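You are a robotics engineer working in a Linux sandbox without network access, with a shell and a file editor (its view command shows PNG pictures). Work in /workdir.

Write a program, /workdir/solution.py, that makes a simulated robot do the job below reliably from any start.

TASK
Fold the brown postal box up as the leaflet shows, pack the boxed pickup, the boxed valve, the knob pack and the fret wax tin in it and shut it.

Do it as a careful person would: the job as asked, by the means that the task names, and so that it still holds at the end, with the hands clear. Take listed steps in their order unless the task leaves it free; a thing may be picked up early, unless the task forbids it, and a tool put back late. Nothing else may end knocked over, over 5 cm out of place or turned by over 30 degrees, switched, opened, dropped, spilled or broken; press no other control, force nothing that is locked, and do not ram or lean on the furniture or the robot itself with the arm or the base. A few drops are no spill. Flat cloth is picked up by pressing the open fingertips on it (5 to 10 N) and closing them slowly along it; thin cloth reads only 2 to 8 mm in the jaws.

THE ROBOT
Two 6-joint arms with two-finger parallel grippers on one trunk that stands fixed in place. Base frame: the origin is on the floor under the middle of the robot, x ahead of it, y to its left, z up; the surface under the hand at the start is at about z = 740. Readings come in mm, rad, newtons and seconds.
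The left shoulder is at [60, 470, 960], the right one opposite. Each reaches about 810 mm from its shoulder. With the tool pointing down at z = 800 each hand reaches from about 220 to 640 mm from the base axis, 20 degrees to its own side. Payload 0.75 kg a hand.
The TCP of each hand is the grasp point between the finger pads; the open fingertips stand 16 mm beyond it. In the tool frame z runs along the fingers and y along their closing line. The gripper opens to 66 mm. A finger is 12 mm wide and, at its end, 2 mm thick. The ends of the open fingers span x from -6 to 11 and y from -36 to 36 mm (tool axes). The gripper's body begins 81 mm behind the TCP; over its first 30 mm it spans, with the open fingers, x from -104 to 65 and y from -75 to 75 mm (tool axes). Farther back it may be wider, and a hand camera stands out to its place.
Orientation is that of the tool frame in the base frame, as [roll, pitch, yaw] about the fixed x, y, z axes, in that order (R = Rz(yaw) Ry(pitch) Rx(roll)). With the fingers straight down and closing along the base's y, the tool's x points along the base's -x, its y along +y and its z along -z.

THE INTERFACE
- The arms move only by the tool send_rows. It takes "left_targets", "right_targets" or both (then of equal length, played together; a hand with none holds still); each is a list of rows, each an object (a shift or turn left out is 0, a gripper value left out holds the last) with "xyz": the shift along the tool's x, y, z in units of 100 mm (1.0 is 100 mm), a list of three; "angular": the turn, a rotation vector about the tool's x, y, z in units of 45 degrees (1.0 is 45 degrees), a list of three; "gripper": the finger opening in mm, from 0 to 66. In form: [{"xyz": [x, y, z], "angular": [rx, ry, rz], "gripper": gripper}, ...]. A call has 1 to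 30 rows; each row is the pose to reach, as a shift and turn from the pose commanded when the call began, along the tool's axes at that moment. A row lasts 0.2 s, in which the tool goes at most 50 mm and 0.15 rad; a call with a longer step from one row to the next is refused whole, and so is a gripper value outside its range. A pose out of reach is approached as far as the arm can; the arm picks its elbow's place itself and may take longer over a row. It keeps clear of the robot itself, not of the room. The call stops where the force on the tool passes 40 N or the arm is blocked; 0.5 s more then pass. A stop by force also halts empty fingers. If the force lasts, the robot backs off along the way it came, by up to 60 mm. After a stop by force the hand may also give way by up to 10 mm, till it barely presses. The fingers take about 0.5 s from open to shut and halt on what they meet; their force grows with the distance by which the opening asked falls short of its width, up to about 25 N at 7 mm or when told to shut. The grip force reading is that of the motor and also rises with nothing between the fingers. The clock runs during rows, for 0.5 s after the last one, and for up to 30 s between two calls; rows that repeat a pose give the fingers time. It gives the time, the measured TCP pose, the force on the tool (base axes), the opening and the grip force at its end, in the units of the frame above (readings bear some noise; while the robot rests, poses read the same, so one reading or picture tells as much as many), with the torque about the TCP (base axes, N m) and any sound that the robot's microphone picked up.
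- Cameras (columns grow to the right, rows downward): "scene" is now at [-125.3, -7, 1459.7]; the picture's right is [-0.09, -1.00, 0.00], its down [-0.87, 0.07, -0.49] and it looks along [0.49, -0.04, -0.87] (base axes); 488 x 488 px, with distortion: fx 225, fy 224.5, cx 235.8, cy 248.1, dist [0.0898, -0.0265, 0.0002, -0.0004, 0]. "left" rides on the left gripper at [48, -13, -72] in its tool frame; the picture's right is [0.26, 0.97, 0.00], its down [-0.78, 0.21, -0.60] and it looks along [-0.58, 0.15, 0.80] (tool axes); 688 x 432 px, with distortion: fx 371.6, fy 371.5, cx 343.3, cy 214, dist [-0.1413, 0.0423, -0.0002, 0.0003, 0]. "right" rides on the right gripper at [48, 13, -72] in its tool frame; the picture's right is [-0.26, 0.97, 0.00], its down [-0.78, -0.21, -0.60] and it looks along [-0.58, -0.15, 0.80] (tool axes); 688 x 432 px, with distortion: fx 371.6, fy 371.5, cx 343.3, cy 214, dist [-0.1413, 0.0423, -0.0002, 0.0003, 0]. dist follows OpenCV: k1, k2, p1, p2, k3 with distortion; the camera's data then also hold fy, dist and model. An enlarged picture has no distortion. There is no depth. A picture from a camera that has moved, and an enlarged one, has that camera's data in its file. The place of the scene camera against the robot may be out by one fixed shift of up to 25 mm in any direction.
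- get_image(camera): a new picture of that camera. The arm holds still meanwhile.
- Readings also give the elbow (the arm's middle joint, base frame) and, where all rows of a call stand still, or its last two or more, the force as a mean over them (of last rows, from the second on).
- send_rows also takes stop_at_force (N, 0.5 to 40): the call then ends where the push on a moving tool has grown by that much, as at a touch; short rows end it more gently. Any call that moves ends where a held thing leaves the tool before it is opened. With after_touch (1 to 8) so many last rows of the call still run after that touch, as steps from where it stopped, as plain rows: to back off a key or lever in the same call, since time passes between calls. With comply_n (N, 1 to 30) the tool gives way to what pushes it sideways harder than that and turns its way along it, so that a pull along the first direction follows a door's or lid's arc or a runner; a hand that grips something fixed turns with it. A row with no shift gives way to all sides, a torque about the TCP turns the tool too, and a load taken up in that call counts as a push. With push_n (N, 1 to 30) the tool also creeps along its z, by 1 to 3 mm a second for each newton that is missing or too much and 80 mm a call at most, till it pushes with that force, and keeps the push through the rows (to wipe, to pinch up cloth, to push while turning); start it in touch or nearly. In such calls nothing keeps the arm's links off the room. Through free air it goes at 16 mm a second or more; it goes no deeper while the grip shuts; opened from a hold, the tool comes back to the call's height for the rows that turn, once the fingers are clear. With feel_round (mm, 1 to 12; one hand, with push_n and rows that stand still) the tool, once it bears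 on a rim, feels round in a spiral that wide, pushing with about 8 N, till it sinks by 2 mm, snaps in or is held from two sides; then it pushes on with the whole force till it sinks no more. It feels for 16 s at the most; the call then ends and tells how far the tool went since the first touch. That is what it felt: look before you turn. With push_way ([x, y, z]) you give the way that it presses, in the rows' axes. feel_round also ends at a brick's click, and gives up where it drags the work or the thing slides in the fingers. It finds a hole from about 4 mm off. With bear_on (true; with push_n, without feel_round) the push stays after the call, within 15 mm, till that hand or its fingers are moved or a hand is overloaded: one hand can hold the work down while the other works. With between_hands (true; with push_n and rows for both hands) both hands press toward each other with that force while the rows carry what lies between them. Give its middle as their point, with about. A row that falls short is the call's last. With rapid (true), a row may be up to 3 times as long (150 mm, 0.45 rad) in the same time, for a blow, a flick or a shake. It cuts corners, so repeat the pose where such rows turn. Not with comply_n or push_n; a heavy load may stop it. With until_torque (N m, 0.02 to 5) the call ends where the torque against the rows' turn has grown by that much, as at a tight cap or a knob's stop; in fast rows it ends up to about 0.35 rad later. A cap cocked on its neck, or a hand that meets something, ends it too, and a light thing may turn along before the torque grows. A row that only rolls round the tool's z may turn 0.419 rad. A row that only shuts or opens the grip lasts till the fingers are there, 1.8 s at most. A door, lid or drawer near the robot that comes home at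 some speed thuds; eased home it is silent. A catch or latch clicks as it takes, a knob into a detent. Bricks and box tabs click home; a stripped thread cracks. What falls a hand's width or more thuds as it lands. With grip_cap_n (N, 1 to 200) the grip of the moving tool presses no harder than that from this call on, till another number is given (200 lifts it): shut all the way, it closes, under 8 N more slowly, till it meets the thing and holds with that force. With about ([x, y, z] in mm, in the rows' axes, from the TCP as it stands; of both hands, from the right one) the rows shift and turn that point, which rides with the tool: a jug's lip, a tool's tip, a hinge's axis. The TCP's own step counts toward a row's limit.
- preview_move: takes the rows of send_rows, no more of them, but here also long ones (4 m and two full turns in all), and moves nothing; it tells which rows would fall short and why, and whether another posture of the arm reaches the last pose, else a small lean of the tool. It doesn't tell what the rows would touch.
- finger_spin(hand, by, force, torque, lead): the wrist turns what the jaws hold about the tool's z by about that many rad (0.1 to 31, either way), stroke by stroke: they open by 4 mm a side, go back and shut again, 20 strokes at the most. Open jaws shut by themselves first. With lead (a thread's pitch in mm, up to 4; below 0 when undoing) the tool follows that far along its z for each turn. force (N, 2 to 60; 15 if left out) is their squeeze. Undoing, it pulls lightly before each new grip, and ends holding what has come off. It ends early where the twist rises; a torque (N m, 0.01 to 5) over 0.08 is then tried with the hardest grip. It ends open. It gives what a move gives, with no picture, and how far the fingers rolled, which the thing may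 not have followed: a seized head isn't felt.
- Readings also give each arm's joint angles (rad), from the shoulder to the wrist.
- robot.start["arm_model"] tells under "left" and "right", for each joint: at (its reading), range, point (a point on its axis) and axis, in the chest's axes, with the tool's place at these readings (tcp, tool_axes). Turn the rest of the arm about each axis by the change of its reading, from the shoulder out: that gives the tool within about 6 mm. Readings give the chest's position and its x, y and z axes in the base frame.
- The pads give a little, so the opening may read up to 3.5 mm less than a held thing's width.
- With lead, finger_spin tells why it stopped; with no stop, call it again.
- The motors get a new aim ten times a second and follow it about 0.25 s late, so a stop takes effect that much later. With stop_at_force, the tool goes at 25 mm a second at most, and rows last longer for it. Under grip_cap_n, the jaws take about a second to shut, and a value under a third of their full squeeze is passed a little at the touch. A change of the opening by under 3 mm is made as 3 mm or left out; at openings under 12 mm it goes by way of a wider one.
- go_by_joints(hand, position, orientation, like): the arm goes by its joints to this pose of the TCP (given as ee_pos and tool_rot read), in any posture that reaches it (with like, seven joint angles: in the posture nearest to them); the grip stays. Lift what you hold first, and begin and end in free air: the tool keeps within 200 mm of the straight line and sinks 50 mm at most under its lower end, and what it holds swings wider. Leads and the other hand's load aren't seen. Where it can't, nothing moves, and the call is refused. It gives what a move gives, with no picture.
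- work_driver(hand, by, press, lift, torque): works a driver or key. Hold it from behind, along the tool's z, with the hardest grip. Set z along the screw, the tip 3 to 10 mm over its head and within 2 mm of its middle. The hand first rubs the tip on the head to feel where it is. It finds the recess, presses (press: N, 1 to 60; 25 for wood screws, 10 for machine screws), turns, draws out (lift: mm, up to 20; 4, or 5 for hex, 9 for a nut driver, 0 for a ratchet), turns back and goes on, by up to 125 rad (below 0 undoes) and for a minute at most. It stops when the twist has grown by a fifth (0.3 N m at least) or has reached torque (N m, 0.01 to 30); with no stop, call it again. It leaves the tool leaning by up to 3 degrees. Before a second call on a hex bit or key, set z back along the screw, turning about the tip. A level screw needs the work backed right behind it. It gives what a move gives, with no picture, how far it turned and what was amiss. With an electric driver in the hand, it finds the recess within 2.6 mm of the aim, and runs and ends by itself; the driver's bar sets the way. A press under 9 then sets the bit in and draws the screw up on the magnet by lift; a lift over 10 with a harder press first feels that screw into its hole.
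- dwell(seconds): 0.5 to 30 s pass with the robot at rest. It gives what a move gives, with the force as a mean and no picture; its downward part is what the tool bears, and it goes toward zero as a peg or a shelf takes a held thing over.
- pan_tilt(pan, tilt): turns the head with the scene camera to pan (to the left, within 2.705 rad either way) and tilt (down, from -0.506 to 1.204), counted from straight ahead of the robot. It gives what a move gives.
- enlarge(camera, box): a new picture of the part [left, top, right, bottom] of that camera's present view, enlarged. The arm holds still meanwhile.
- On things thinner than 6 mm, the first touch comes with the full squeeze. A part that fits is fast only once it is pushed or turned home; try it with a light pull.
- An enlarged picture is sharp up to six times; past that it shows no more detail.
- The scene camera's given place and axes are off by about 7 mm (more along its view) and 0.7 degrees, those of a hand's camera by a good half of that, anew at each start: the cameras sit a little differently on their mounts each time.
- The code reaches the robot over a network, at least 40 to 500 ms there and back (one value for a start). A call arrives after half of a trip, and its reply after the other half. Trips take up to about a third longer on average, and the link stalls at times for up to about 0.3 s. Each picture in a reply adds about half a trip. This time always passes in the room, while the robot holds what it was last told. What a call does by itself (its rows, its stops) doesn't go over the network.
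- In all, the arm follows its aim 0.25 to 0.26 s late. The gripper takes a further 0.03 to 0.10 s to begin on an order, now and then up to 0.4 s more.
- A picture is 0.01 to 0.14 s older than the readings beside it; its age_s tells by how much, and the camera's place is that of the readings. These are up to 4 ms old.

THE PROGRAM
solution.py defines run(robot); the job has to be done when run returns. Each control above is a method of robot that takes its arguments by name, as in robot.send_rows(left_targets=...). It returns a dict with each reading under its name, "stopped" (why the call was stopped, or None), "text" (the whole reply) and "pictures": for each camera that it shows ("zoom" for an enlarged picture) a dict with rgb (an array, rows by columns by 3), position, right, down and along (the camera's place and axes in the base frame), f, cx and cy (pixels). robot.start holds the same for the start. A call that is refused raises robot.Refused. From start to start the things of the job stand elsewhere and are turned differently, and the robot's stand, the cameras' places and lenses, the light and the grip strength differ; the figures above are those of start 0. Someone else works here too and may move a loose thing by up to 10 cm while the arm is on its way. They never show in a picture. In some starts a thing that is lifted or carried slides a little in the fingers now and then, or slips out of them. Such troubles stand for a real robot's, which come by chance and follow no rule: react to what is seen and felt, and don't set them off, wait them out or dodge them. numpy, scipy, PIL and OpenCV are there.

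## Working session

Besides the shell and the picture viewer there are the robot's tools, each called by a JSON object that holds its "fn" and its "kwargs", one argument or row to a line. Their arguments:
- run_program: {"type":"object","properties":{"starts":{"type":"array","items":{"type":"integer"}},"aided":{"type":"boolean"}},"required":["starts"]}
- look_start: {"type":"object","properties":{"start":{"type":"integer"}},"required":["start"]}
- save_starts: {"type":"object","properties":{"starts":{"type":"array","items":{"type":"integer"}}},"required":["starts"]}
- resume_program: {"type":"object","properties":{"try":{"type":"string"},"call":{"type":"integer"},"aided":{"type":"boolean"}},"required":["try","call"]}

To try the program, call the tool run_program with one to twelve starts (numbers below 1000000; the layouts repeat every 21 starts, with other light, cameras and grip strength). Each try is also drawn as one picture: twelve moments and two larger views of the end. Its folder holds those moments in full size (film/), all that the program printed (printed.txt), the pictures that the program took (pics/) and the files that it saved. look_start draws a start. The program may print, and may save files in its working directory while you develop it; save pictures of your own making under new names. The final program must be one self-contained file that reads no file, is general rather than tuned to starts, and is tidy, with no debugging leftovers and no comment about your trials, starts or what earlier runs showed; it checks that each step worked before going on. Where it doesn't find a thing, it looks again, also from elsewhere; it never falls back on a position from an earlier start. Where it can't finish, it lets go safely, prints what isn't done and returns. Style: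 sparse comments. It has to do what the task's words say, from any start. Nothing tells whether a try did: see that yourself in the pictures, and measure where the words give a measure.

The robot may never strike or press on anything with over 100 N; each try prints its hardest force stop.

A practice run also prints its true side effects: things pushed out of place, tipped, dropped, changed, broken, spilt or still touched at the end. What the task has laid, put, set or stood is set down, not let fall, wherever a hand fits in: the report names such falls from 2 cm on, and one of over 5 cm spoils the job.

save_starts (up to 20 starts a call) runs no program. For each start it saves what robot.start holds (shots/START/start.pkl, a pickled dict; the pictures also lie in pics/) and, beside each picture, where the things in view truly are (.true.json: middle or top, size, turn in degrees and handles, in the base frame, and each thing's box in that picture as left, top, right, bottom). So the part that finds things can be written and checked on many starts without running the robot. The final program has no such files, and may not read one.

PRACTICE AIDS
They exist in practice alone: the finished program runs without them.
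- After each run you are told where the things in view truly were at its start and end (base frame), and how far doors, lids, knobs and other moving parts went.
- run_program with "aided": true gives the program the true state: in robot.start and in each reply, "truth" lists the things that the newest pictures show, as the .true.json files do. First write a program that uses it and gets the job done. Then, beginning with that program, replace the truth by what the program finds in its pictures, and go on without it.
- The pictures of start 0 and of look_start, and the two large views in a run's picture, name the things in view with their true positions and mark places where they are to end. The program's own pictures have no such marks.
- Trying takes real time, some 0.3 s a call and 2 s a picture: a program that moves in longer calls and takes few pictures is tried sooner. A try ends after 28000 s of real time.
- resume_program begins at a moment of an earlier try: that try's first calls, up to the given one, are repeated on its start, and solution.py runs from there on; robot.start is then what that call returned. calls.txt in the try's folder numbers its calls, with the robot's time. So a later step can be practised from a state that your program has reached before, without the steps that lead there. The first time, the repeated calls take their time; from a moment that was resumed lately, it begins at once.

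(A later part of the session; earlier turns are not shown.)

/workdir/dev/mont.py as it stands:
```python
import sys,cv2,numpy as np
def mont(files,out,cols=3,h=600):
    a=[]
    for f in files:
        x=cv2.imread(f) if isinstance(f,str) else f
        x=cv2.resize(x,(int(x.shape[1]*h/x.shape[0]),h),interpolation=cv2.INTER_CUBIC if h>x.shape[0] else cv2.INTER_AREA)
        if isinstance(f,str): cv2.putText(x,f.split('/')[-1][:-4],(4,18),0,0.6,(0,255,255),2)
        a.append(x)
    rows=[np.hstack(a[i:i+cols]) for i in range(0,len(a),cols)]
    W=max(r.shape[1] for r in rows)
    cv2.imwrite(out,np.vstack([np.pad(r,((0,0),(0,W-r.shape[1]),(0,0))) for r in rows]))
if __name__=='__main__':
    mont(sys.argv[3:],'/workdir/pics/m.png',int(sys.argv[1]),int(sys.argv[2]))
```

{"fn": "run_program", "kwargs": {
  "starts": [20,105,106,107,108,109,110,111,112,113]
}}

```text
start 20: the program ran to its end; ended at 1102 s after 491 calls; force stops 0; side effects: none; picture: runs/061_start20/film.png
truly, at the start (base frame, mm): brown postal box middle [464.0, -37.0, 741.0], turned 19.0 degrees; boxed pickup middle [474.0, -443.0, 752.0], turned 121.0 degrees; brown postal box inside top [463.0, -36.0, 743.0], turned 19.0 degrees; boxed valve middle [591.0, -511.0, 753.0], turned -119.0 degrees; knob pack middle [561.0, 363.0, 751.0], turned 103.0 degrees; fret wax tin middle [317.0, 355.0, 750.0], turned -127.0 degrees; brown postal box left lid wing middle [287.0, 129.0, 741.0], turned to 0.0 degrees (shut 90.0, open 0.0); brown postal box lid middle [395.0, 162.0, 741.0], turned to 0.0 degrees (shut 90.0, open 0.0); brown postal box left back ear middle [312.0, 24.0, 741.0], turned to 0.0 degrees (shut 90.0, open 0.0); brown postal box back wall middle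 [428.0, 65.0, 741.0], turned to -0.0 degrees (shut 90.0, open 0.0); brown postal box lid flap middle [363.0, 256.0, 741.0], turned to 0.0 degrees (shut 90.0, open 0.0); brown postal box right lid wing middle [500.0, 202.0, 741.0], turned to 0.0 degrees (shut 90.0, open 0.0); brown postal box left side middle [347.0, -77.0, 741.0], turned to 0.0 degrees (shut 90.0, open 0.0); brown postal box right back ear middle [545.0, 105.0, 741.0], turned to 0.0 degrees (shut 90.0, open 0.0); brown postal box left front ear middle [383.0, -179.0, 741.0], turned to -0.0 degrees (shut 90.0, open 0.0); brown postal box right side middle [580.0, 3.0, 741.0], turned to 0.0 degrees (shut 90.0, open 0.0)
truly, at the end (base frame, mm): brown postal box middle [414.0, -26.0, 741.0], turned 0.0 degrees; fret wax tin middle [369.0, -58.0, 753.0], turned -7.0 degrees; brown postal box wall top middle [414.0, -105.0, 795.0], turned to 88.1 degrees (shut 90.0, open 0.0); brown postal box front wall middle [414.0, -108.0, 768.0], turned to 89.5 degrees (shut 90.0, open 0.0); brown postal box inner wall middle [414.0, -101.0, 769.0], turned to 91.1 degrees (shut 90.0, open 0.0); brown postal box lid flap middle [414.0, -96.0, 766.0], turned to 85.1 degrees (shut 90.0, open 0.0); brown postal box back wall middle [414.0, 57.0, 768.0], turned to 87.8 degrees (shut 90.0, open 0.0)
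truly, parts that move: brown postal box left lid wing turns from 90 (shut) to 0 (open) degrees: 0 at the start, 0 to 144.2 on the way, 88.1 at the end; brown postal box lid turns from 90 (shut) to 0 (open) degrees: 0 at the start, -2.7 to 94.7 on the way, 94.7 at the end; brown postal box left back ear turns from 90 (shut) to 0 (open) degrees: 0 at the start, -44.9 to 153.5 on the way, 89.6 at the end; brown postal box back wall turns from 90 (shut) to 0 (open) degrees: -0 at the start, -1.6 to 90.5 on the way, 87.8 at the end; brown postal box lid flap turns from 90 (shut) to 0 (open) degrees: 0 at the start, -23 to 130.7 on the way, 85.1 at the end; brown postal box right lid wing turns from 90 (shut) to 0 (open) degrees: 0 at the start, 0 to 144.7 on the way, 88.1 at the end; brown postal box left side turns from 90 (shut) to 0 (open) degrees: 0 at the start, 0 to 151.1 on the way, 89.7 at the end; brown postal box right back ear turns from 90 (shut) to 0 (open) degrees: 0 at the start, -25.5 to 151.8 on the way, 87.4 at the end
The box is folded, packed and shut.

start 105: the program ran to its end; ended at 746 s after 319 calls; force stops 4, the hardest at 48 N; side effects: none; picture: runs/061_start105/film.png
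truly, at the start (base frame, mm): brown postal box middle [436.0, -85.0, 741.0], turned 2.0 degrees; boxed pickup middle [492.0, -532.0, 752.0], turned 61.0 degrees; brown postal box inside top [436.0, -83.0, 743.0], turned 2.0 degrees; boxed valve middle [292.0, -380.0, 753.0], turned 47.0 degrees; knob pack middle [282.0, 264.0, 751.0], turned 91.0 degrees; fret wax tin middle [428.0, 317.0, 750.0], turned -113.0 degrees; brown postal box left lid wing middle [316.0, 125.0, 741.0], turned to 0.0 degrees (shut 90.0, open 0.0); brown postal box left back ear middle [309.0, 18.0, 741.0], turned to 0.0 degrees (shut 90.0, open 0.0); brown postal box lid middle [428.0, 126.0, 741.0], turned to 0.0 degrees (shut 90.0, open 0.0); brown postal box back wall middle [432.0, 23.0, 741.0], turned to -0.0 degrees (shut 90.0, open 0.0); brown postal box inner wall middle [443.0, -252.0, 741.0], turned to -0.0 degrees (shut 90.0, open 0.0); brown postal box lid flap middle [424.0, 225.0, 741.0], turned to 0.0 degrees (shut 90.0, open 0.0); brown postal box left side middle [313.0, -90.0, 741.0], turned to 0.0 degrees (shut 90.0, open 0.0); brown postal box wall top middle [442.0, -223.0, 741.0], turned to -0.0 degrees (shut 90.0, open 0.0); brown postal box front wall middle [440.0, -193.0, 741.0], turned to -0.0 degrees (shut 90.0, open 0.0); brown postal box right lid wing middle [540.0, 134.0, 741.0], turned to 0.0 degrees (shut 90.0, open 0.0)
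truly, at the end (base frame, mm): brown postal box middle [406.0, -34.0, 741.0], turned 1.0 degrees; boxed pickup middle [492.0, -532.0, 752.0], turned 61.0 degrees; brown postal box inside top [406.0, -32.0, 743.0], turned 1.0 degrees; boxed valve middle [292.0, -380.0, 753.0], turned 47.0 degrees; knob pack middle [367.0, 445.0, 751.0], turned 121.0 degrees; fret wax tin middle [518.0, 374.0, 750.0], turned -113.0 degrees; brown postal box left back ear middle [292.0, 70.0, 765.0], turned to -24.1 degrees (shut 90.0, open 0.0); brown postal box right front ear middle [480.0, -112.0, 773.0], turned to 89.4 degrees (shut 90.0, open 0.0); brown postal box left front ear middle [334.0, -114.0, 773.0], turned to 88.8 degrees (shut 90.0, open 0.0); brown postal box front wall middle [407.0, -142.0, 742.0], turned to 0.1 degrees (shut 90.0, open 0.0); brown postal box wall top middle [408.0, -172.0, 742.0], turned to -0.0 degrees (shut 90.0, open 0.0); brown postal box inner wall middle [408.0, -202.0, 742.0], turned to 0.0 degrees (shut 90.0, open 0.0); brown postal box left lid wing middle [292.0, 179.0, 742.0], turned to 0.1 degrees (shut 90.0, open 0.0); brown postal box right side middle [508.0, -33.0, 768.0], turned to 79.4 degrees (shut 90.0, open 0.0); brown postal box left side middle [305.0, -35.0, 768.0], turned to 78.9 degrees (shut 90.0, open 0.0); brown postal box back wall middle [405.0, 74.0, 742.0], turned to 0.0 degrees (shut 90.0, open 0.0)
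truly, parts that move: brown postal box left lid wing turns from 90 (shut) to 0 (open) degrees: 0 at the start, 0 to 0.1 on the way, 0.1 at the end; brown postal box left back ear turns from 90 (shut) to 0 (open) degrees: 0 at the start, -58.4 to 0.1 on the way, -24.1 at the end; brown postal box lid turns from 90 (shut) to 0 (open) degrees: 0 at the start, -0.2 to 0 on the way, -0 at the end; brown postal box back wall turns from 90 (shut) to 0 (open) degrees: -0 at the start, -0.4 to 0.2 on the way, 0 at the end; brown postal box inner wall turns from 90 (shut) to 0 (open) degrees: -0 at the start, -0 to 0.1 on the way, 0 at the end; brown postal box lid flap turns from 90 (shut) to 0 (open) degrees: 0 at the start, 0 to 0 on the way, 0 at the end; brown postal box left side turns from 90 (shut) to 0 (open) degrees: 0 at the start, 0 to 154.9 on the way, 78.9 at the end; brown postal box wall top turns from 90 (shut) to 0 (open) degrees: -0 at the start, -0.1 to -0 on the way, -0 at the end
fold an ear in: stopped in row 3 (left hand): the force on the tool passed its limit at 47 N (the readings are from after the stop); the commanded pose is now the measured one
fold an ear in: stopped in row 3 (left hand): the force on the tool passed its limit at 48 N (the readings are from after the stop); the commanded pose is now the measured one
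fold an ear in: stopped in row 3 (left hand): the force on the tool passed its limit at 45 N (the readings are from after the stop); the commanded pose is now the measured one
fold an ear in: stopped in row 3 (left hand): the force on the tool passed its limit at 46 N (the readings are from after the stop); the commanded pose is now the measured one
Not done: fold an ear in, fold an ear in, set the sides upright, roll the front wall over, raise the back wall, fold a wing in, fold a wing in, fold the flap in, pack the boxed pickup, pack the boxed valve, pack the knob pack, pack the fret wax tin, shut the lid

start 106: the program ran to its end; ended at 1251 s after 511 calls; force stops 0; side effects: none; picture: runs/061_start106/film.png
truly, at the start (base frame, mm): brown postal box middle [459.0, -112.0, 741.0], turned 1.0 degrees; boxed pickup middle [280.0, -342.0, 752.0], turned 104.0 degrees; brown postal box inside top [459.0, -110.0, 743.0], turned 1.0 degrees; boxed valve middle [332.0, -440.0, 753.0], turned 163.0 degrees; knob pack middle [361.0, 341.0, 751.0], turned -65.0 degrees; fret wax tin middle [546.0, 321.0, 750.0], turned -108.0 degrees; brown postal box left front ear middle [339.0, -222.0, 741.0], turned to -0.0 degrees (shut 90.0, open 0.0); brown postal box left side middle [336.0, -114.0, 741.0], turned to 0.0 degrees (shut 90.0, open 0.0); brown postal box front wall middle [462.0, -220.0, 741.0], turned to -0.0 degrees (shut 90.0, open 0.0); brown postal box left lid wing middle [342.0, 101.0, 741.0], turned to 0.0 degrees (shut 90.0, open 0.0); brown postal box wall top middle [462.0, -250.0, 741.0], turned to -0.0 degrees (shut 90.0, open 0.0); brown postal box left back ear middle [334.0, -7.0, 741.0], turned to 0.0 degrees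 (shut 90.0, open 0.0); brown postal box inner wall middle [463.0, -279.0, 741.0], turned to -0.0 degrees (shut 90.0, open 0.0); brown postal box lid middle [455.0, 100.0, 741.0], turned to 0.0 degrees (shut 90.0, open 0.0); brown postal box back wall middle [457.0, -3.0, 741.0], turned to -0.0 degrees (shut 90.0, open 0.0); brown postal box lid flap middle [453.0, 198.0, 741.0], turned to 0.0 degrees (shut 90.0, open 0.0)
truly, at the end (base frame, mm): brown postal box middle [408.0, -23.0, 741.0], turned 0.0 degrees; fret wax tin middle [363.0, -53.0, 753.0], turned -166.0 degrees; brown postal box wall top middle [409.0, -102.0, 795.0], turned to 84.7 degrees (shut 90.0, open 0.0); brown postal box front wall middle [409.0, -105.0, 768.0], turned to 89.5 degrees (shut 90.0, open 0.0); brown postal box inner wall middle [409.0, -98.0, 769.0], turned to 94.5 degrees (shut 90.0, open 0.0); brown postal box lid flap middle [409.0, -93.0, 766.0], turned to 85.1 degrees (shut 90.0, open 0.0); brown postal box back wall middle [408.0, 60.0, 768.0], turned to 87.8 degrees (shut 90.0, open 0.0)
truly, parts that move: brown postal box left front ear turns from 90 (shut) to 0 (open) degrees: -0 at the start, -43.8 to 155.4 on the way, 89.6 at the end; brown postal box left side turns from 90 (shut) to 0 (open) degrees: 0 at the start, 0 to 150.6 on the way, 89.7 at the end; brown postal box front wall turns from 90 (shut) to 0 (open) degrees: -0 at the start, -0.1 to 90.5 on the way, 89.5 at the end; brown postal box left lid wing turns from 90 (shut) to 0 (open) degrees: 0 at the start, 0 to 143.3 on the way, 88.1 at the end; brown postal box wall top turns from 90 (shut) to 0 (open) degrees: -0 at the start, -0.1 to 86.9 on the way, 84.7 at the end; brown postal box left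 back ear turns from 90 (shut) to 0 (open) degrees: 0 at the start, -43.8 to 154.1 on the way, 89.6 at the end; brown postal box inner wall turns from 90 (shut) to 0 (open) degrees: -0 at the start, -0 to 129.5 on the way, 94.5 at the end; brown postal box lid turns from 90 (shut) to 0 (open) degrees: 0 at the start, -0.2 to 94.7 on the way, 94.7 at the end
The box is folded, packed and shut.

start 107: the program ran to its end; ended at 1201 s after 525 calls; force stops 0; side effects: none; picture: runs/061_start107/film.png
truly, at the start (base frame, mm): brown postal box middle [418.0, -69.0, 741.0], turned 20.0 degrees; boxed pickup middle [309.0, -349.0, 752.0], turned -135.0 degrees; brown postal box inside top [417.0, -67.0, 743.0], turned 20.0 degrees; boxed valve middle [529.0, -338.0, 753.0], turned 143.0 degrees; knob pack middle [399.0, 326.0, 751.0], turned -20.0 degrees; fret wax tin middle [600.0, 150.0, 750.0], turned 102.0 degrees; brown postal box lid middle [345.0, 130.0, 741.0], turned to -0.0 degrees (shut 90.0, open 0.0); brown postal box back wall middle [381.0, 33.0, 741.0], turned to -0.0 degrees (shut 90.0, open 0.0); brown postal box left lid wing middle [239.0, 95.0, 741.0], turned to 0.0 degrees (shut 90.0, open 0.0); brown postal box left back ear middle [265.0, -10.0, 741.0], turned to 0.0 degrees (shut 90.0, open 0.0); brown postal box lid flap middle [312.0, 223.0, 741.0], turned to 0.0 degrees (shut 90.0, open 0.0); brown postal box right lid wing middle [450.0, 172.0, 741.0], turned to 0.0 degrees (shut 90.0, open 0.0); brown postal box right back ear middle [496.0, 75.0, 741.0], turned to 0.0 degrees (shut 90.0, open 0.0); brown postal box left front ear middle [339.0, -212.0, 741.0], turned to -0.0 degrees (shut 90.0, open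 0.0); brown postal box left side middle [302.0, -111.0, 741.0], turned to 0.0 degrees (shut 90.0, open 0.0); brown postal box front wall middle [455.0, -170.0, 741.0], turned to -0.0 degrees (shut 90.0, open 0.0)
truly, at the end (base frame, mm): brown postal box middle [403.0, -26.0, 741.0], turned 0.0 degrees; fret wax tin middle [361.0, -51.0, 753.0], turned 44.0 degrees; brown postal box wall top middle [402.0, -104.0, 795.0], turned to 86.7 degrees (shut 90.0, open 0.0); brown postal box front wall middle [402.0, -108.0, 768.0], turned to 89.5 degrees (shut 90.0, open 0.0); brown postal box inner wall middle [402.0, -100.0, 769.0], turned to 92.5 degrees (shut 90.0, open 0.0); brown postal box lid flap middle [402.0, -96.0, 766.0], turned to 85.1 degrees (shut 90.0, open 0.0); brown postal box back wall middle [403.0, 57.0, 768.0], turned to 87.8 degrees (shut 90.0, open 0.0)
truly, parts that move: brown postal box lid turns from 90 (shut) to 0 (open) degrees: -0 at the start, -0.3 to 94.7 on the way, 94.7 at the end; brown postal box back wall turns from 90 (shut) to 0 (open) degrees: -0 at the start, -1.8 to 90.5 on the way, 87.8 at the end; brown postal box left lid wing turns from 90 (shut) to 0 (open) degrees: 0 at the start, 0 to 144 on the way, 88.1 at the end; brown postal box left back ear turns from 90 (shut) to 0 (open) degrees: 0 at the start, -43.9 to 153 on the way, 89.5 at the end; brown postal box lid flap turns from 90 (shut) to 0 (open) degrees: 0 at the start, -23 to 131.7 on the way, 85.1 at the end; brown postal box right lid wing turns from 90 (shut) to 0 (open) degrees: 0 at the start, 0 to 144.8 on the way, 88.1 at the end; brown postal box right back ear turns from 90 (shut) to 0 (open) degrees: 0 at the start, -24 to 151.9 on the way, 87.6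 at the end; brown postal box left front ear turns from 90 (shut) to 0 (open) degrees: -0 at the start, -44 to 156.9 on the way, 89.6 at the end
The box is folded, packed and shut.

start 108: the program ran to its end; ended at 1203 s after 524 calls; force stops 0; side effects: none; picture: runs/061_start108/film.png
truly, at the start (base frame, mm): brown postal box middle [465.0, -158.0, 741.0], turned 27.0 degrees; boxed pickup middle [532.0, -537.0, 752.0], turned -63.0 degrees; brown postal box inside top [464.0, -156.0, 743.0], turned 27.0 degrees; boxed valve middle [689.0, -369.0, 753.0], turned -19.0 degrees; knob pack middle [398.0, 324.0, 751.0], turned 23.0 degrees; fret wax tin middle [514.0, 255.0, 750.0], turned 178.0 degrees; brown postal box lid flap middle [325.0, 118.0, 741.0], turned to 0.0 degrees (shut 90.0, open 0.0); brown postal box lid middle [369.0, 30.0, 741.0], turned to 0.0 degrees (shut 90.0, open 0.0); brown postal box left lid wing middle [268.0, -18.0, 741.0], turned to 0.0 degrees (shut 90.0, open 0.0); brown postal box right lid wing middle [468.0, 84.0, 741.0], turned to 0.0 degrees (shut 90.0, open 0.0); brown postal box left front ear middle [404.0, -310.0, 741.0], turned to -0.0 degrees (shut 90.0, open 0.0); brown postal box left side middle [355.0, -214.0, 741.0], turned to 0.0 degrees (shut 90.0, open 0.0); brown postal box back wall middle [416.0, -61.0, 741.0], turned to -0.0 degrees (shut 90.0, open 0.0); brown postal box front wall middle [514.0, -254.0, 741.0], turned to -0.0 degrees (shut 90.0, open 0.0); brown postal box wall top middle [528.0, -281.0, 741.0], turned to -0.0 degrees (shut 90.0, open 0.0); brown postal box left back ear middle [307.0, -118.0, 741.0], turned to 0.0 degrees (shut 90.0, open 0.0)
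truly, at the end (base frame, mm): brown postal box middle [407.0, -29.0, 741.0], turned 1.0 degrees; fret wax tin middle [362.0, -62.0, 753.0], turned 118.0 degrees; brown postal box wall top middle [409.0, -108.0, 795.0], turned to 84.2 degrees (shut 90.0, open 0.0); brown postal box front wall middle [409.0, -111.0, 768.0], turned to 89.5 degrees (shut 90.0, open 0.0); brown postal box inner wall middle [409.0, -104.0, 769.0], turned to 95.0 degrees (shut 90.0, open 0.0); brown postal box lid flap middle [409.0, -100.0, 766.0], turned to 85.1 degrees (shut 90.0, open 0.0); brown postal box back wall middle [406.0, 53.0, 768.0], turned to 87.8 degrees (shut 90.0, open 0.0)
truly, parts that move: brown postal box lid flap turns from 90 (shut) to 0 (open) degrees: 0 at the start, -24.5 to 131.4 on the way, 85.1 at the end; brown postal box lid turns from 90 (shut) to 0 (open) degrees: 0 at the start, -0.1 to 94.7 on the way, 94.7 at the end; brown postal box left lid wing turns from 90 (shut) to 0 (open) degrees: 0 at the start, -0.1 to 143.3 on the way, 88.1 at the end; brown postal box right lid wing turns from 90 (shut) to 0 (open) degrees: 0 at the start, 0 to 145.3 on the way, 88.1 at the end; brown postal box left front ear turns from 90 (shut) to 0 (open) degrees: -0 at the start, -44.3 to 155.2 on the way, 89.6 at the end; brown postal box left side turns from 90 (shut) to 0 (open) degrees: 0 at the start, 0 to 150.8 on the way, 89.7 at the end; brown postal box back wall turns from 90 (shut) to 0 (open) degrees: -0 at the start, -1.8 to 90.5 on the way, 87.8 at the end; brown postal box front wall turns from 90 (shut) to 0 (open) degrees: -0 at the start, -0.1 to 90.5 on the way, 89.5 at the end
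The box is folded, packed and shut.

start 109: the program ran to its end; ended at 1326 s after 500 calls; force stops 0; side effects: none; picture: runs/061_start109/film.png
truly, at the start (base frame, mm): brown postal box middle [432.0, -72.0, 741.0], turned -7.0 degrees; boxed pickup middle [406.0, -391.0, 752.0], turned 162.0 degrees; brown postal box inside top [432.0, -71.0, 743.0], turned -7.0 degrees; boxed valve middle [553.0, -317.0, 753.0], turned 7.0 degrees; knob pack middle [558.0, 335.0, 751.0], turned 116.0 degrees; fret wax tin middle [275.0, 216.0, 750.0], turned -134.0 degrees; brown postal box left back ear middle [323.0, 50.0, 741.0], turned to 0.0 degrees (shut 90.0, open 0.0); brown postal box left lid wing middle [347.0, 154.0, 741.0], turned to 0.0 degrees (shut 90.0, open 0.0); brown postal box back wall middle [445.0, 35.0, 741.0], turned to -0.0 degrees (shut 90.0, open 0.0); brown postal box lid middle [458.0, 137.0, 741.0], turned to 0.0 degrees (shut 90.0, open 0.0); brown postal box left side middle [310.0, -57.0, 741.0], turned to 0.0 degrees (shut 90.0, open 0.0); brown postal box lid flap middle [470.0, 235.0, 741.0], turned to 0.0 degrees (shut 90.0, open 0.0); brown postal box left front ear middle [297.0, -164.0, 741.0], turned to -0.0 degrees (shut 90.0, open 0.0); brown postal box front wall middle [419.0, -180.0, 741.0], turned to -0.0 degrees (shut 90.0, open 0.0); brown postal box wall top middle [415.0, -210.0, 741.0], turned to -0.0 degrees (shut 90.0, open 0.0); brown postal box right lid wing middle [570.0, 127.0, 741.0], turned to 0.0 degrees (shut 90.0, open 0.0)
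truly, at the end (base frame, mm): brown postal box middle [408.0, -30.0, 741.0], turned 1.0 degrees; fret wax tin middle [363.0, -59.0, 753.0], turned 16.0 degrees; brown postal box wall top middle [410.0, -108.0, 795.0], turned to 84.3 degrees (shut 90.0, open 0.0); brown postal box front wall middle [410.0, -112.0, 768.0], turned to 89.5 degrees (shut 90.0, open 0.0); brown postal box inner wall middle [410.0, -104.0, 769.0], turned to 94.9 degrees (shut 90.0, open 0.0); brown postal box lid flap middle [410.0, -100.0, 766.0], turned to 85.1 degrees (shut 90.0, open 0.0); brown postal box back wall middle [407.0, 53.0, 768.0], turned to 87.8 degrees (shut 90.0, open 0.0)
truly, parts that move: brown postal box left back ear turns from 90 (shut) to 0 (open) degrees: 0 at the start, -47.8 to 153.4 on the way, 89.6 at the end; brown postal box left lid wing turns from 90 (shut) to 0 (open) degrees: 0 at the start, -0.1 to 143.2 on the way, 88.1 at the end; brown postal box back wall turns from 90 (shut) to 0 (open) degrees: -0 at the start, -2 to 90.5 on the way, 87.8 at the end; brown postal box lid turns from 90 (shut) to 0 (open) degrees: 0 at the start, -0.2 to 94.7 on the way, 94.7 at the end; brown postal box left side turns from 90 (shut) to 0 (open) degrees: 0 at the start, 0 to 151.8 on the way, 89.7 at the end; brown postal box lid flap turns from 90 (shut) to 0 (open) degrees: 0 at the start, -23.2 to 131.5 on the way, 85.1 at the end; brown postal box left front ear turns from 90 (shut) to 0 (open) degrees: -0 at the start, -47.9 to 156.4 on the way, 89.6 at the end; brown postal box front wall turns from 90 (shut) to 0 (open) degrees: -0 at the start, -0.1 to 90.5 on the way, 89.5 at the end
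The box is folded, packed and shut.

start 110: the program ran to its end; ended at 1274 s after 570 calls; force stops 3, the hardest at 48 N; side effects: none; picture: runs/061_start110/film.png
truly, at the start (base frame, mm): brown postal box middle [444.0, -43.0, 741.0], turned 29.0 degrees; boxed pickup middle [383.0, -380.0, 752.0], turned -9.0 degrees; brown postal box inside top [443.0, -42.0, 743.0], turned 29.0 degrees; boxed valve middle [557.0, -446.0, 753.0], turned -97.0 degrees; knob pack middle [526.0, 279.0, 751.0], turned -14.0 degrees; fret wax tin middle [525.0, 382.0, 750.0], turned 53.0 degrees; brown postal box left front ear middle [390.0, -197.0, 741.0], turned to -0.0 degrees (shut 90.0, open 0.0); brown postal box inner wall middle [527.0, -189.0, 741.0], turned to -0.0 degrees (shut 90.0, open 0.0); brown postal box wall top middle [512.0, -164.0, 741.0], turned to -0.0 degrees (shut 90.0, open 0.0); brown postal box front wall middle [498.0, -138.0, 741.0], turned to -0.0 degrees (shut 90.0, open 0.0); brown postal box lid middle [340.0, 141.0, 741.0], turned to -0.0 degrees (shut 90.0, open 0.0); brown postal box back wall middle [391.0, 51.0, 741.0], turned to -0.0 degrees (shut 90.0, open 0.0); brown postal box left side middle [337.0, -104.0, 741.0], turned to 0.0 degrees (shut 90.0, open 0.0); brown postal box left lid wing middle [241.0, 88.0, 741.0], turned to 0.0 degrees (shut 90.0, open 0.0); brown postal box lid flap middle [292.0, 226.0, 741.0], turned to 0.0 degrees (shut 90.0, open 0.0); brown postal box left back ear middle [284.0, -10.0, 741.0], turned to 0.0 degrees (shut 90.0, open 0.0)
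truly, at the end (base frame, mm): brown postal box middle [403.0, -25.0, 741.0], turned 1.0 degrees; fret wax tin middle [359.0, -52.0, 753.0], turned -41.0 degrees; brown postal box wall top middle [404.0, -104.0, 795.0], turned to 81.6 degrees (shut 90.0, open 0.0); brown postal box front wall middle [404.0, -107.0, 768.0], turned to 89.5 degrees (shut 90.0, open 0.0); brown postal box inner wall middle [404.0, -100.0, 769.0], turned to 97.6 degrees (shut 90.0, open 0.0); brown postal box lid flap middle [404.0, -96.0, 766.0], turned to 85.1 degrees (shut 90.0, open 0.0); brown postal box back wall middle [402.0, 57.0, 768.0], turned to 87.8 degrees (shut 90.0, open 0.0)
truly, parts that move: brown postal box left front ear turns from 90 (shut) to 0 (open) degrees: -0 at the start, -50.1 to 156.9 on the way, 89.6 at the end; brown postal box inner wall turns from 90 (shut) to 0 (open) degrees: -0 at the start, -0 to 126.9 on the way, 97.6 at the end; brown postal box wall top turns from 90 (shut) to 0 (open) degrees: -0 at the start, -0.1 to 83.6 on the way, 81.6 at the end; brown postal box front wall turns from 90 (shut) to 0 (open) degrees: -0 at the start, -0.1 to 90.5 on the way, 89.5 at the end; brown postal box lid turns from 90 (shut) to 0 (open) degrees: -0 at the start, -0.1 to 94.7 on the way, 94.7 at the end; brown postal box back wall turns from 90 (shut) to 0 (open) degrees: -0 at the start, -1.5 to 90.5 on the way, 87.8 at the end; brown postal box left side turns from 90 (shut) to 0 (open) degrees: 0 at the start, 0 to 152.4 on the way, 89.7 at the end; brown postal box left lid wing turns from 90 (shut) to 0 (open) degrees: 0 at the start, -0.2 to 143.3 on the way, 88.1 at the end
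fold an ear in: stopped in row 3 (left hand): the force on the tool passed its limit at 44 N (the readings are from after the stop); the commanded pose is now the measured one
fold an ear in: stopped in row 3 (left hand): the force on the tool passed its limit at 48 N (the readings are from after the stop); the commanded pose is now the measured one
fold an ear in: stopped in row 3 (left hand): the force on the tool passed its limit at 40 N (the readings are from after the stop); the commanded pose is now the measured one
The box is folded, packed and shut.

start 111: the program ran to its end; ended at 1137 s after 509 calls; force stops 0; side effects: none; picture: runs/061_start111/film.png
truly, at the start (base frame, mm): brown postal box middle [435.0, 65.0, 741.0], turned 156.0 degrees; boxed pickup middle [389.0, -360.0, 752.0], turned -29.0 degrees; brown postal box inside top [434.0, 64.0, 743.0], turned 156.0 degrees; boxed valve middle [619.0, -367.0, 753.0], turned -23.0 degrees; knob pack middle [534.0, 439.0, 751.0], turned -97.0 degrees; fret wax tin middle [316.0, 314.0, 750.0], turned 108.0 degrees; brown postal box right front ear middle [365.0, 213.0, 741.0], turned to -0.0 degrees (shut 90.0, open 0.0); brown postal box right side middle [322.0, 114.0, 741.0], turned to 0.0 degrees (shut 90.0, open 0.0); brown postal box front wall middle [478.0, 164.0, 741.0], turned to -0.0 degrees (shut 90.0, open 0.0); brown postal box wall top middle [490.0, 192.0, 741.0], turned to -0.0 degrees (shut 90.0, open 0.0); brown postal box inner wall middle [501.0, 219.0, 741.0], turned to -0.0 degrees (shut 90.0, open 0.0); brown postal box lid middle [350.0, -129.0, 741.0], turned to 0.0 degrees (shut 90.0, open 0.0); brown postal box lid flap middle [311.0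, -219.0, 741.0], turned to 0.0 degrees (shut 90.0, open 0.0); brown postal box right lid wing middle [246.0, -87.0, 741.0], turned to 0.0 degrees (shut 90.0, open 0.0); brown postal box back wall middle [391.0, -34.0, 741.0], turned to -0.0 degrees (shut 90.0, open 0.0); brown postal box left lid wing middle [452.0, -177.0, 741.0], turned to 0.0 degrees (shut 90.0, open 0.0)
truly, at the end (base frame, mm): brown postal box middle [411.0, 33.0, 741.0], turned 178.0 degrees; fret wax tin middle [455.0, -9.0, 753.0], turned -133.0 degrees; brown postal box wall top middle [413.0, 112.0, 795.0], turned to 85.5 degrees (shut 90.0, open 0.0); brown postal box front wall middle [413.0, 115.0, 768.0], turned to 89.5 degrees (shut 90.0, open 0.0); brown postal box inner wall middle [413.0, 108.0, 769.0], turned to 93.7 degrees (shut 90.0, open 0.0); brown postal box lid flap middle [413.0, 104.0, 766.0], turned to 85.8 degrees (shut 90.0, open 0.0); brown postal box right back ear middle [341.0, -43.0, 768.0], turned to 89.5 degrees (shut 90.0, open 0.0); brown postal box back wall middle [408.0, -49.0, 768.0], turned to 88.4 degrees (shut 90.0, open 0.0); brown postal box right side middle [314.0, 36.0, 768.0], turned to 89.6 degrees (shut 90.0, open 0.0)
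truly, parts that move: brown postal box right front ear turns from 90 (shut) to 0 (open) degrees: -0 at the start, -51.2 to 156.4 on the way, 89.6 at the end; brown postal box right side turns from 90 (shut) to 0 (open) degrees: 0 at the start, 0 to 152.8 on the way, 89.6 at the end; brown postal box front wall turns from 90 (shut) to 0 (open) degrees: -0 at the start, -0.1 to 90.5 on the way, 89.5 at the end; brown postal box wall top turns from 90 (shut) to 0 (open) degrees: -0 at the start, -0.1 to 87.7 on the way, 85.5 at the end; brown postal box inner wall turns from 90 (shut) to 0 (open) degrees: -0 at the start, -0 to 128.3 on the way, 93.7 at the end; brown postal box lid turns from 90 (shut) to 0 (open) degrees: 0 at the start, -0.8 to 94.1 on the way, 94.1 at the end; brown postal box lid flap turns from 90 (shut) to 0 (open) degrees: 0 at the start, -23.6 to 132.3 on the way, 85.8 at the end; brown postal box right lid wing turns from 90 (shut) to 0 (open) degrees: 0 at the start, 0 to 143.6 on the way, 88.1 at the end
The box is folded, packed and shut.

start 112: the program ran to its end; ended at 1200 s after 542 calls; force stops 0; side effects: none; picture: runs/061_start112/film.png
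truly, at the start (base frame, mm): brown postal box middle [336.0, -80.0, 741.0], turned -27.0 degrees; boxed pickup middle [390.0, -394.0, 752.0], turned -38.0 degrees; brown postal box inside top [336.0, -78.0, 743.0], turned -27.0 degrees; boxed valve middle [507.0, -339.0, 753.0], turned 124.0 degrees; knob pack middle [354.0, 298.0, 751.0], turned -29.0 degrees; fret wax tin middle [540.0, 320.0, 750.0], turned 53.0 degrees; brown postal box right front ear middle [395.0, -232.0, 741.0], turned to -0.0 degrees (shut 90.0, open 0.0); brown postal box right side middle [445.0, -136.0, 741.0], turned to 0.0 degrees (shut 90.0, open 0.0); brown postal box front wall middle [286.0, -176.0, 741.0], turned to -0.0 degrees (shut 90.0, open 0.0); brown postal box wall top middle [272.0, -202.0, 741.0], turned to -0.0 degrees (shut 90.0, open 0.0); brown postal box inner wall middle [258.0, -228.0, 741.0], turned to -0.0 degrees (shut 90.0, open 0.0); brown postal box right back ear middle [494.0, -41.0, 741.0], turned to 0.0 degrees (shut 90.0, open 0.0); brown postal box left back ear middle [276.0, 73.0, 741.0], turned to 0.0 degrees (shut 90.0, open 0.0); brown postal box back wall middle [385.0, 17.0, 741.0], turned to -0.0 degrees (shut 90.0, open 0.0); brown postal box left lid wing middle [334.0, 163.0, 741.0], turned to 0.0 degrees (shut 90.0, open 0.0); brown postal box left side middle [226.0, -23.0, 741.0], turned to 0.0 degrees (shut 90.0, open 0.0)
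truly, at the end (base frame, mm): brown postal box middle [414.0, -28.0, 741.0], turned 1.0 degrees; fret wax tin middle [371.0, -58.0, 753.0], turned 24.0 degrees; brown postal box wall top middle [416.0, -106.0, 795.0], turned to 80.7 degrees (shut 90.0, open 0.0); brown postal box front wall middle [416.0, -110.0, 768.0], turned to 89.5 degrees (shut 90.0, open 0.0); brown postal box inner wall middle [415.0, -102.0, 770.0], turned to 98.4 degrees (shut 90.0, open 0.0); brown postal box lid flap middle [415.0, -98.0, 766.0], turned to 85.2 degrees (shut 90.0, open 0.0); brown postal box back wall middle [412.0, 55.0, 768.0], turned to 87.9 degrees (shut 90.0, open 0.0)
truly, parts that move: brown postal box right front ear turns from 90 (shut) to 0 (open) degrees: -0 at the start, -27.9 to 156.8 on the way, 89.6 at the end; brown postal box right side turns from 90 (shut) to 0 (open) degrees: 0 at the start, 0 to 146.7 on the way, 89.7 at the end; brown postal box front wall turns from 90 (shut) to 0 (open) degrees: -0 at the start, -0.1 to 90.5 on the way, 89.5 at the end; brown postal box wall top turns from 90 (shut) to 0 (open) degrees: -0 at the start, -0.1 to 82.8 on the way, 80.7 at the end; brown postal box inner wall turns from 90 (shut) to 0 (open) degrees: -0 at the start, -0 to 129.8 on the way, 98.4 at the end; brown postal box right back ear turns from 90 (shut) to 0 (open) degrees: 0 at the start, -27.9 to 152.1 on the way, 86.2 at the end; brown postal box left back ear turns from 90 (shut) to 0 (open) degrees: 0 at the start, -49.3 to 152.6 on the way, 89.5 at the end; brown postal box back wall turns from 90 (shut) to 0 (open) degrees: -0 at the start, -1.6 to 90.5 on the way, 87.9 at the end
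The box is folded, packed and shut.

start 113: the program ran to its end; ended at 1133 s after 527 calls; force stops 0; side effects: none; picture: runs/061_start113/film.png
truly, at the start (base frame, mm): brown postal box middle [381.0, -117.0, 741.0], turned 23.0 degrees; boxed pickup middle [345.0, -386.0, 752.0], turned -25.0 degrees; brown postal box inside top [381.0, -116.0, 743.0], turned 23.0 degrees; boxed valve middle [643.0, -366.0, 753.0], turned 38.0 degrees; knob pack middle [697.0, 224.0, 751.0], turned 97.0 degrees; fret wax tin middle [392.0, 325.0, 750.0], turned -159.0 degrees; brown postal box wall top middle [436.0, -244.0, 741.0], turned to -0.0 degrees (shut 90.0, open 0.0); brown postal box front wall middle [424.0, -217.0, 741.0], turned to -0.0 degrees (shut 90.0, open 0.0); brown postal box lid middle [297.0, 77.0, 741.0], turned to -0.0 degrees (shut 90.0, open 0.0); brown postal box right lid wing middle [399.0, 124.0, 741.0], turned to 0.0 degrees (shut 90.0, open 0.0); brown postal box inner wall middle [448.0, -271.0, 741.0], turned to -0.0 degrees (shut 90.0, open 0.0); brown postal box left front ear middle [311.0, -265.0, 741.0], turned to -0.0 degrees (shut 90.0, open 0.0); brown postal box back wall middle [338.0, -18.0, 741.0], turned to -0.0 degrees (shut 90.0, open 0.0); brown postal box lid flap middle [258.0, 167.0, 741.0], turned to 0.0 degrees (shut 90.0, open 0.0); brown postal box right back ear middle [451.0, 30.0, 741.0], turned to 0.0 degrees (shut 90.0, open 0.0); brown postal box left side middle [268.0, -166.0, 741.0], turned to 0.0 degrees (shut 90.0, open 0.0)
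truly, at the end (base frame, mm): brown postal box middle [410.0, -32.0, 741.0], turned -1.0 degrees; fret wax tin middle [365.0, -58.0, 753.0], turned -40.0 degrees; brown postal box wall top middle [408.0, -111.0, 795.0], turned to 83.2 degrees (shut 90.0, open 0.0); brown postal box front wall middle [408.0, -114.0, 768.0], turned to 89.5 degrees (shut 90.0, open 0.0); brown postal box inner wall middle [408.0, -107.0, 769.0], turned to 95.9 degrees (shut 90.0, open 0.0); brown postal box lid flap middle [408.0, -102.0, 766.0], turned to 85.5 degrees (shut 90.0, open 0.0); brown postal box back wall middle [412.0, 50.0, 768.0], turned to 88.1 degrees (shut 90.0, open 0.0)
truly, parts that move: brown postal box wall top turns from 90 (shut) to 0 (open) degrees: -0 at the start, -0.1 to 85.4 on the way, 83.2 at the end; brown postal box front wall turns from 90 (shut) to 0 (open) degrees: -0 at the start, -0.1 to 90.5 on the way, 89.5 at the end; brown postal box lid turns from 90 (shut) to 0 (open) degrees: -0 at the start, -0.2 to 94.3 on the way, 94.3 at the end; brown postal box right lid wing turns from 90 (shut) to 0 (open) degrees: 0 at the start, 0 to 144.8 on the way, 88.1 at the end; brown postal box inner wall turns from 90 (shut) to 0 (open) degrees: -0 at the start, -0 to 130.1 on the way, 95.9 at the end; brown postal box left front ear turns from 90 (shut) to 0 (open) degrees: -0 at the start, -51 to 156.7 on the way, 89.6 at the end; brown postal box back wall turns from 90 (shut) to 0 (open) degrees: -0 at the start, -1.9 to 90.5 on the way, 88.1 at the end; brown postal box lid flap turns from 90 (shut) to 0 (open) degrees: 0 at the start, -23.2 to 132 on the way, 85.5 at the end
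The box is folded, packed and shut.
```

```bash
cd /workdir
tail -90 runs/061_start105/calls.txt | awk '{printf "%s:%s:%s  ",$1,$2,$4} NR%6==0{print ""}'; echo; ls runs/061_start105/pics | grep png | tail -32 | tr '\n' ' '; ls runs/061_start105/film
```

```text
230:565.1:enlarge  231:565.9:get_image  232:570.9:send_rows  233:572.0:send_rows  234:575.6:send_rows  235:576.8:send_rows  
236:577.3:enlarge  237:580.3:send_rows  238:582.1:send_rows  239:582.5:enlarge  240:584.5:send_rows  241:586.6:send_rows  
242:587.1:enlarge  243:592.1:send_rows  244:593.9:send_rows  245:595.1:go_by_joints  246:596.2:go_by_joints  247:599.8:send_rows  
248:603.6:send_rows  249:607.9:send_rows  250:609.1:send_rows  251:611.3:send_rows  252:612.4:send_rows  253:612.8:enlarge  
254:615.8:send_rows  255:617.6:send_rows  256:618.0:enlarge  257:620.0:send_rows  258:622.1:send_rows  259:622.6:enlarge  
260:627.6:send_rows  261:629.4:send_rows  262:630.5:go_by_joints  263:631.7:go_by_joints  264:635.1:send_rows  265:638.9:send_rows  
266:643.2:send_rows  267:644.4:send_rows  268:646.8:send_rows  269:647.9:send_rows  270:648.4:enlarge  271:651.3:send_rows  
272:653.1:send_rows  273:653.6:enlarge  274:655.8:send_rows  275:657.9:send_rows  276:658.4:enlarge  277:663.3:send_rows  
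278:665.1:send_rows  279:666.2:go_by_joints  280:667.4:go_by_joints  281:670.8:send_rows  282:674.5:send_rows  283:678.9:send_rows  
284:680.2:send_rows  285:682.3:send_rows  286:683.5:send_rows  287:683.9:enlarge  288:685.6:send_rows  289:688.6:send_rows  
290:689.8:send_rows  291:692.6:send_rows  292:693.1:enlarge  293:693.8:enlarge  294:698.0:send_rows  295:698.4:enlarge  
296:701.1:send_rows  297:704.1:send_rows  298:706.3:send_rows  299:706.8:enlarge  300:709.1:send_rows  301:710.5:send_rows  
302:712.3:send_rows  303:714.5:send_rows  304:715.7:send_rows  305:717.5:send_rows  306:718.6:send_rows  307:719.1:enlarge  
308:722.0:send_rows  309:723.8:send_rows  310:724.2:enlarge  311:726.2:send_rows  312:728.3:send_rows  313:728.8:enlarge  
314:733.8:send_rows  315:735.5:send_rows  316:737.2:go_by_joints  317:738.4:go_by_joints  318:741.8:send_rows  319:745.7:send_rows  

196_zoom.png 211_zoom.png 212_right.png 217_zoom.png 223_zoom.png 224_zoom.png 226_zoom.png 230_zoom.png 239_zoom.png 242_zoom.png 245_zoom.png 259_zoom.png 260_right.png 273_zoom.png 274_right.png 280_zoom.png 283_zoom.png 286_zoom.png 298_zoom.png 301_zoom.png 304_zoom.png 316_zoom.png 319_zoom.png 322_zoom.png 334_zoom.png 339_zoom.png 340_zoom.png 342_zoom.png 346_zoom.png 355_zoom.png 358_zoom.png 361_zoom.png 00_0s.png
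01_20s.png
02_59s.png
03_92s.png
04_120s.png
05_173s.png
06_218s.png
07_305s.png
08_383s.png
09_476s.png
10_675s.png
11_746s.png
```

View /workdir/runs/061_start105/film.png

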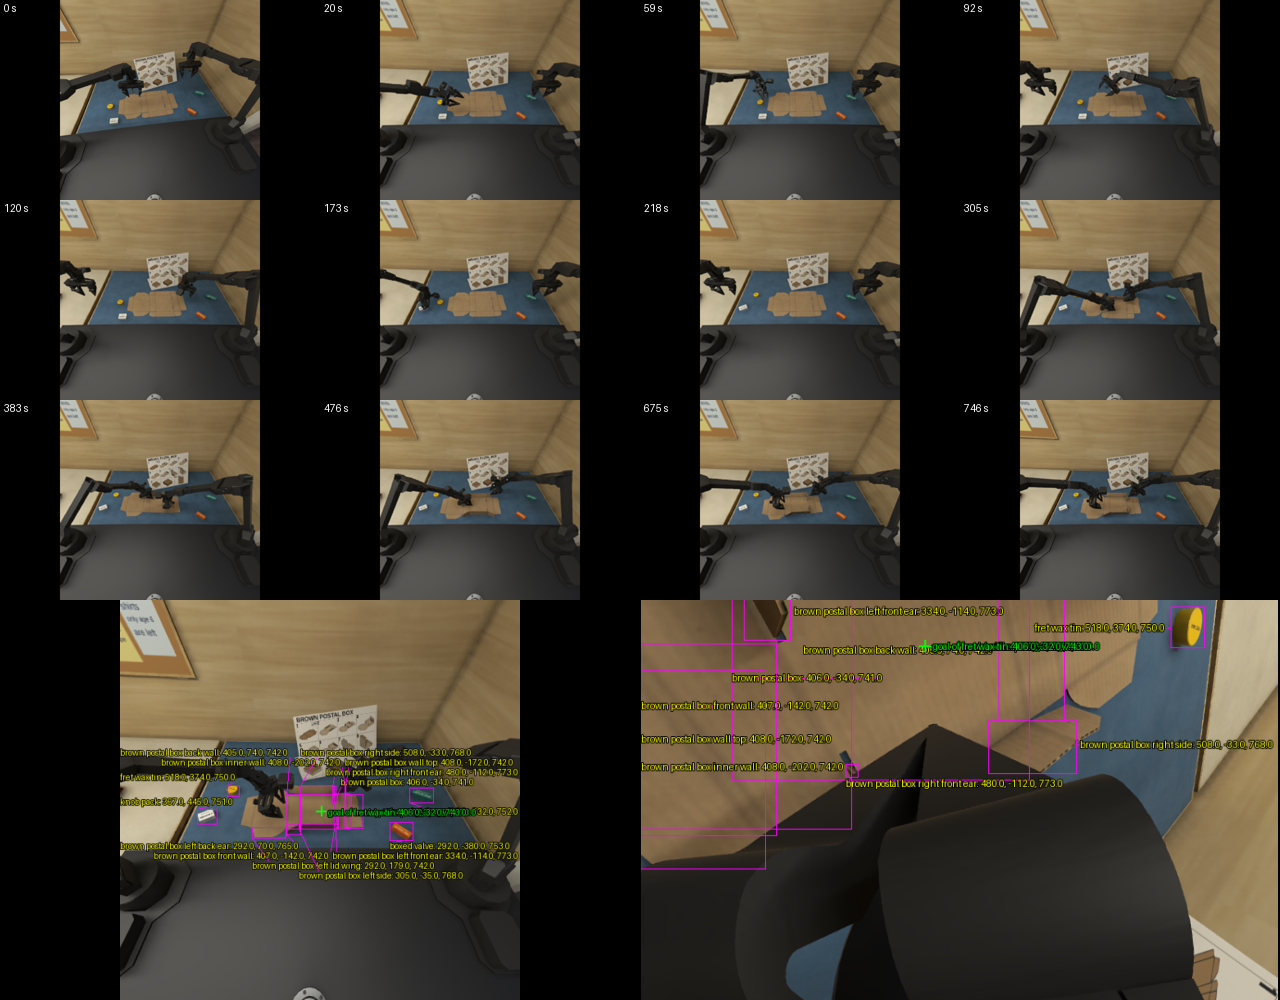

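```bash
cd /workdir; cat > solution.py <<'EOF'
import cv2
def run(robot):
    r=robot.enlarge(camera='scene',box=[170,200,280,310]); cv2.imwrite('peek.png',r['pictures']['zoom']['rgb'][...,::-1])
    for h in('left','right'): cv2.imwrite(h+'.png',robot.get_image(camera=h)['pictures'][h]['rgb'][...,::-1])
    print(robot.start['text'][:900])
    print([(t['name'][16:],t.get('now'),t.get('centre')) for t in r['truth'] if 'ear' in t['name'] or 'side' in t['name'][17:]])
EOF
```

```text
(no output)
```

{"fn": "resume_program", "kwargs": {
  "try": "061_start105",
  "call": 244,
  "aided": true
}}

```text
start 105: the program ran to its end; ended at 596 s after 3 calls; force stops 1, the hardest at 47 N; side effects: spares box is still touched; picture: runs/062_start105/film.png
truly, at the start (base frame, mm): brown postal box middle [436.0, -85.0, 741.0], turned 2.0 degrees; boxed pickup middle [492.0, -532.0, 752.0], turned 61.0 degrees; brown postal box inside top [436.0, -83.0, 743.0], turned 2.0 degrees; boxed valve middle [292.0, -380.0, 753.0], turned 47.0 degrees; knob pack middle [282.0, 264.0, 751.0], turned 91.0 degrees; fret wax tin middle [428.0, 317.0, 750.0], turned -113.0 degrees; brown postal box left lid wing middle [316.0, 125.0, 741.0], turned to 0.0 degrees (shut 90.0, open 0.0); brown postal box left back ear middle [309.0, 18.0, 741.0], turned to 0.0 degrees (shut 90.0, open 0.0); brown postal box lid middle [428.0, 126.0, 741.0], turned to 0.0 degrees (shut 90.0, open 0.0); brown postal box back wall middle [432.0, 23.0, 741.0], turned to -0.0 degrees (shut 90.0, open 0.0); brown postal box inner wall middle [443.0, -252.0, 741.0], turned to -0.0 degrees (shut 90.0, open 0.0); brown postal box lid flap middle [424.0, 225.0, 741.0], turned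 to 0.0 degrees (shut 90.0, open 0.0); brown postal box left side middle [313.0, -90.0, 741.0], turned to 0.0 degrees (shut 90.0, open 0.0); brown postal box wall top middle [442.0, -223.0, 741.0], turned to -0.0 degrees (shut 90.0, open 0.0); brown postal box front wall middle [440.0, -193.0, 741.0], turned to -0.0 degrees (shut 90.0, open 0.0); brown postal box right lid wing middle [540.0, 134.0, 741.0], turned to 0.0 degrees (shut 90.0, open 0.0)
truly, at the end (base frame, mm): brown postal box middle [407.0, -34.0, 741.0], turned 1.0 degrees; boxed pickup middle [492.0, -532.0, 752.0], turned 61.0 degrees; brown postal box inside top [407.0, -33.0, 743.0], turned 1.0 degrees; boxed valve middle [292.0, -380.0, 753.0], turned 47.0 degrees; knob pack middle [367.0, 445.0, 751.0], turned 121.0 degrees; fret wax tin middle [518.0, 374.0, 750.0], turned -113.0 degrees; brown postal box left back ear middle [290.0, 67.0, 765.0], turned to -28.4 degrees (shut 90.0, open 0.0); brown postal box front wall middle [409.0, -143.0, 742.0], turned to 0.1 degrees (shut 90.0, open 0.0); brown postal box right front ear middle [481.0, -111.0, 773.0], turned to 89.7 degrees (shut 90.0, open 0.0); brown postal box left front ear middle [336.0, -115.0, 773.0], turned to 89.1 degrees (shut 90.0, open 0.0); brown postal box wall top middle [410.0, -172.0, 742.0], turned to -0.1 degrees (shut 90.0, open 0.0); brown postal box inner wall middle [411.0, -202.0, 742.0], turned to 0.0 degrees (shut 90.0, open 0.0); brown postal box right side middle [508.0, -32.0, 768.0], turned to 79.4 degrees (shut 90.0, open 0.0); brown postal box left side middle [306.0, -37.0, 768.0], turned to 80.4 degrees (shut 90.0, open 0.0); brown postal box back wall middle [404.0, 74.0, 742.0], turned to 0.2 degrees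 (shut 90.0, open 0.0); brown postal box left lid wing middle [289.0, 178.0, 742.0], turned to 0.1 degrees (shut 90.0, open 0.0)
truly, parts that move: brown postal box left lid wing turns from 90 (shut) to 0 (open) degrees: 0 at the start, 0 to 0.1 on the way, 0.1 at the end; brown postal box left back ear turns from 90 (shut) to 0 (open) degrees: 0 at the start, -58.4 to 0.1 on the way, -28.4 at the end; brown postal box lid turns from 90 (shut) to 0 (open) degrees: 0 at the start, -0.2 to 0 on the way, -0 at the end; brown postal box back wall turns from 90 (shut) to 0 (open) degrees: -0 at the start, -0 to 0.2 on the way, 0.2 at the end; brown postal box inner wall turns from 90 (shut) to 0 (open) degrees: -0 at the start, -0 to 0.1 on the way, 0 at the end; brown postal box lid flap turns from 90 (shut) to 0 (open) degrees: 0 at the start, 0 to 0 on the way, 0 at the end; brown postal box left side turns from 90 (shut) to 0 (open) degrees: 0 at the start, 0 to 154.9 on the way, 80.4 at the end; brown postal box wall top turns from 90 (shut) to 0 (open) degrees: -0 at the start, -0.1 to -0 on the way, -0.1 at the end
t: 593.9
left_ee_pos: [303.8, 73.1, 805.4]
left_tool_rot: [-3.138, 0.464, 1.595]
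left_ft_force: [-2.3, 2.3, 8.8]
left_torque: [-0.06, 0.18, 0.05]
left_grip_width: 52.5
left_grasp_force: 0.5
left_joint angles: [0.904, 0.457, 0.0, 1.93, 0.651, 0.461, -1.19]
left_elbow: [175.1, 324.0, 1202.9]
right_ee_pos: [406.5, -90.5, 754.6]
right_tool_rot: [2.451, 0.021, 3.105]
right_ft_force: [-0.2, -1.3, 2.2]
right_torque: [-0.05, -0.1, -0.05]
right_grip_width: 0.0
right_grasp_force: 18.0
right_joint angles: [0.641, 0.714, 0.0, 1.78, 1.297, 0.531, -0.457]
right_elbow: [253.9, -325.9, 1148.1]
left joints allow a turn about the tool's z of: [1.745, -4.189]
chest position: [-0.1, -0.1, 960.0]
chest axes: [[1.0, -0.0001, 0.0002], [0.0001, 1.0, 0.0001], [-0.0002, -0.0001, 1.0]]
head pan, tilt: [-0.002, 0.902]
stops so far: 1, the hardest at 47 N
stopped in row 3 (left hand): the force on the tool passed it
[(' inside', None, None), (' left back ear', -28.4, [290.0, 67.0, 765.0]), (' right front ear', 89.7, [481.0, -111.0, 773.0]), (' left front ear', 89.1, [337.0, -115.0, 773.0]), (' right side', 79.4, [508.0, -32.0, 768.0]), (' left side', 80.4, [306.0, -37.0, 768.0])]
```

```bash
cd /workdir; head -5 solution.py; ls runs | tail -3; python3 dev/mont.py 3 432 runs/062_start105/peek.png runs/062_start105/left.png runs/061_start105/pics/286_zoom.png
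```

```text
import cv2
def run(robot):
    r=robot.enlarge(camera='scene',box=[170,200,280,310]); cv2.imwrite('peek.png',r['pictures']['zoom']['rgb'][...,::-1])
    for h in('left','right'): cv2.imwrite(h+'.png',robot.get_image(camera=h)['pictures'][h]['rgb'][...,::-1])
    print(robot.start['text'][:900])
061_start113
061_start20
062_start105
```

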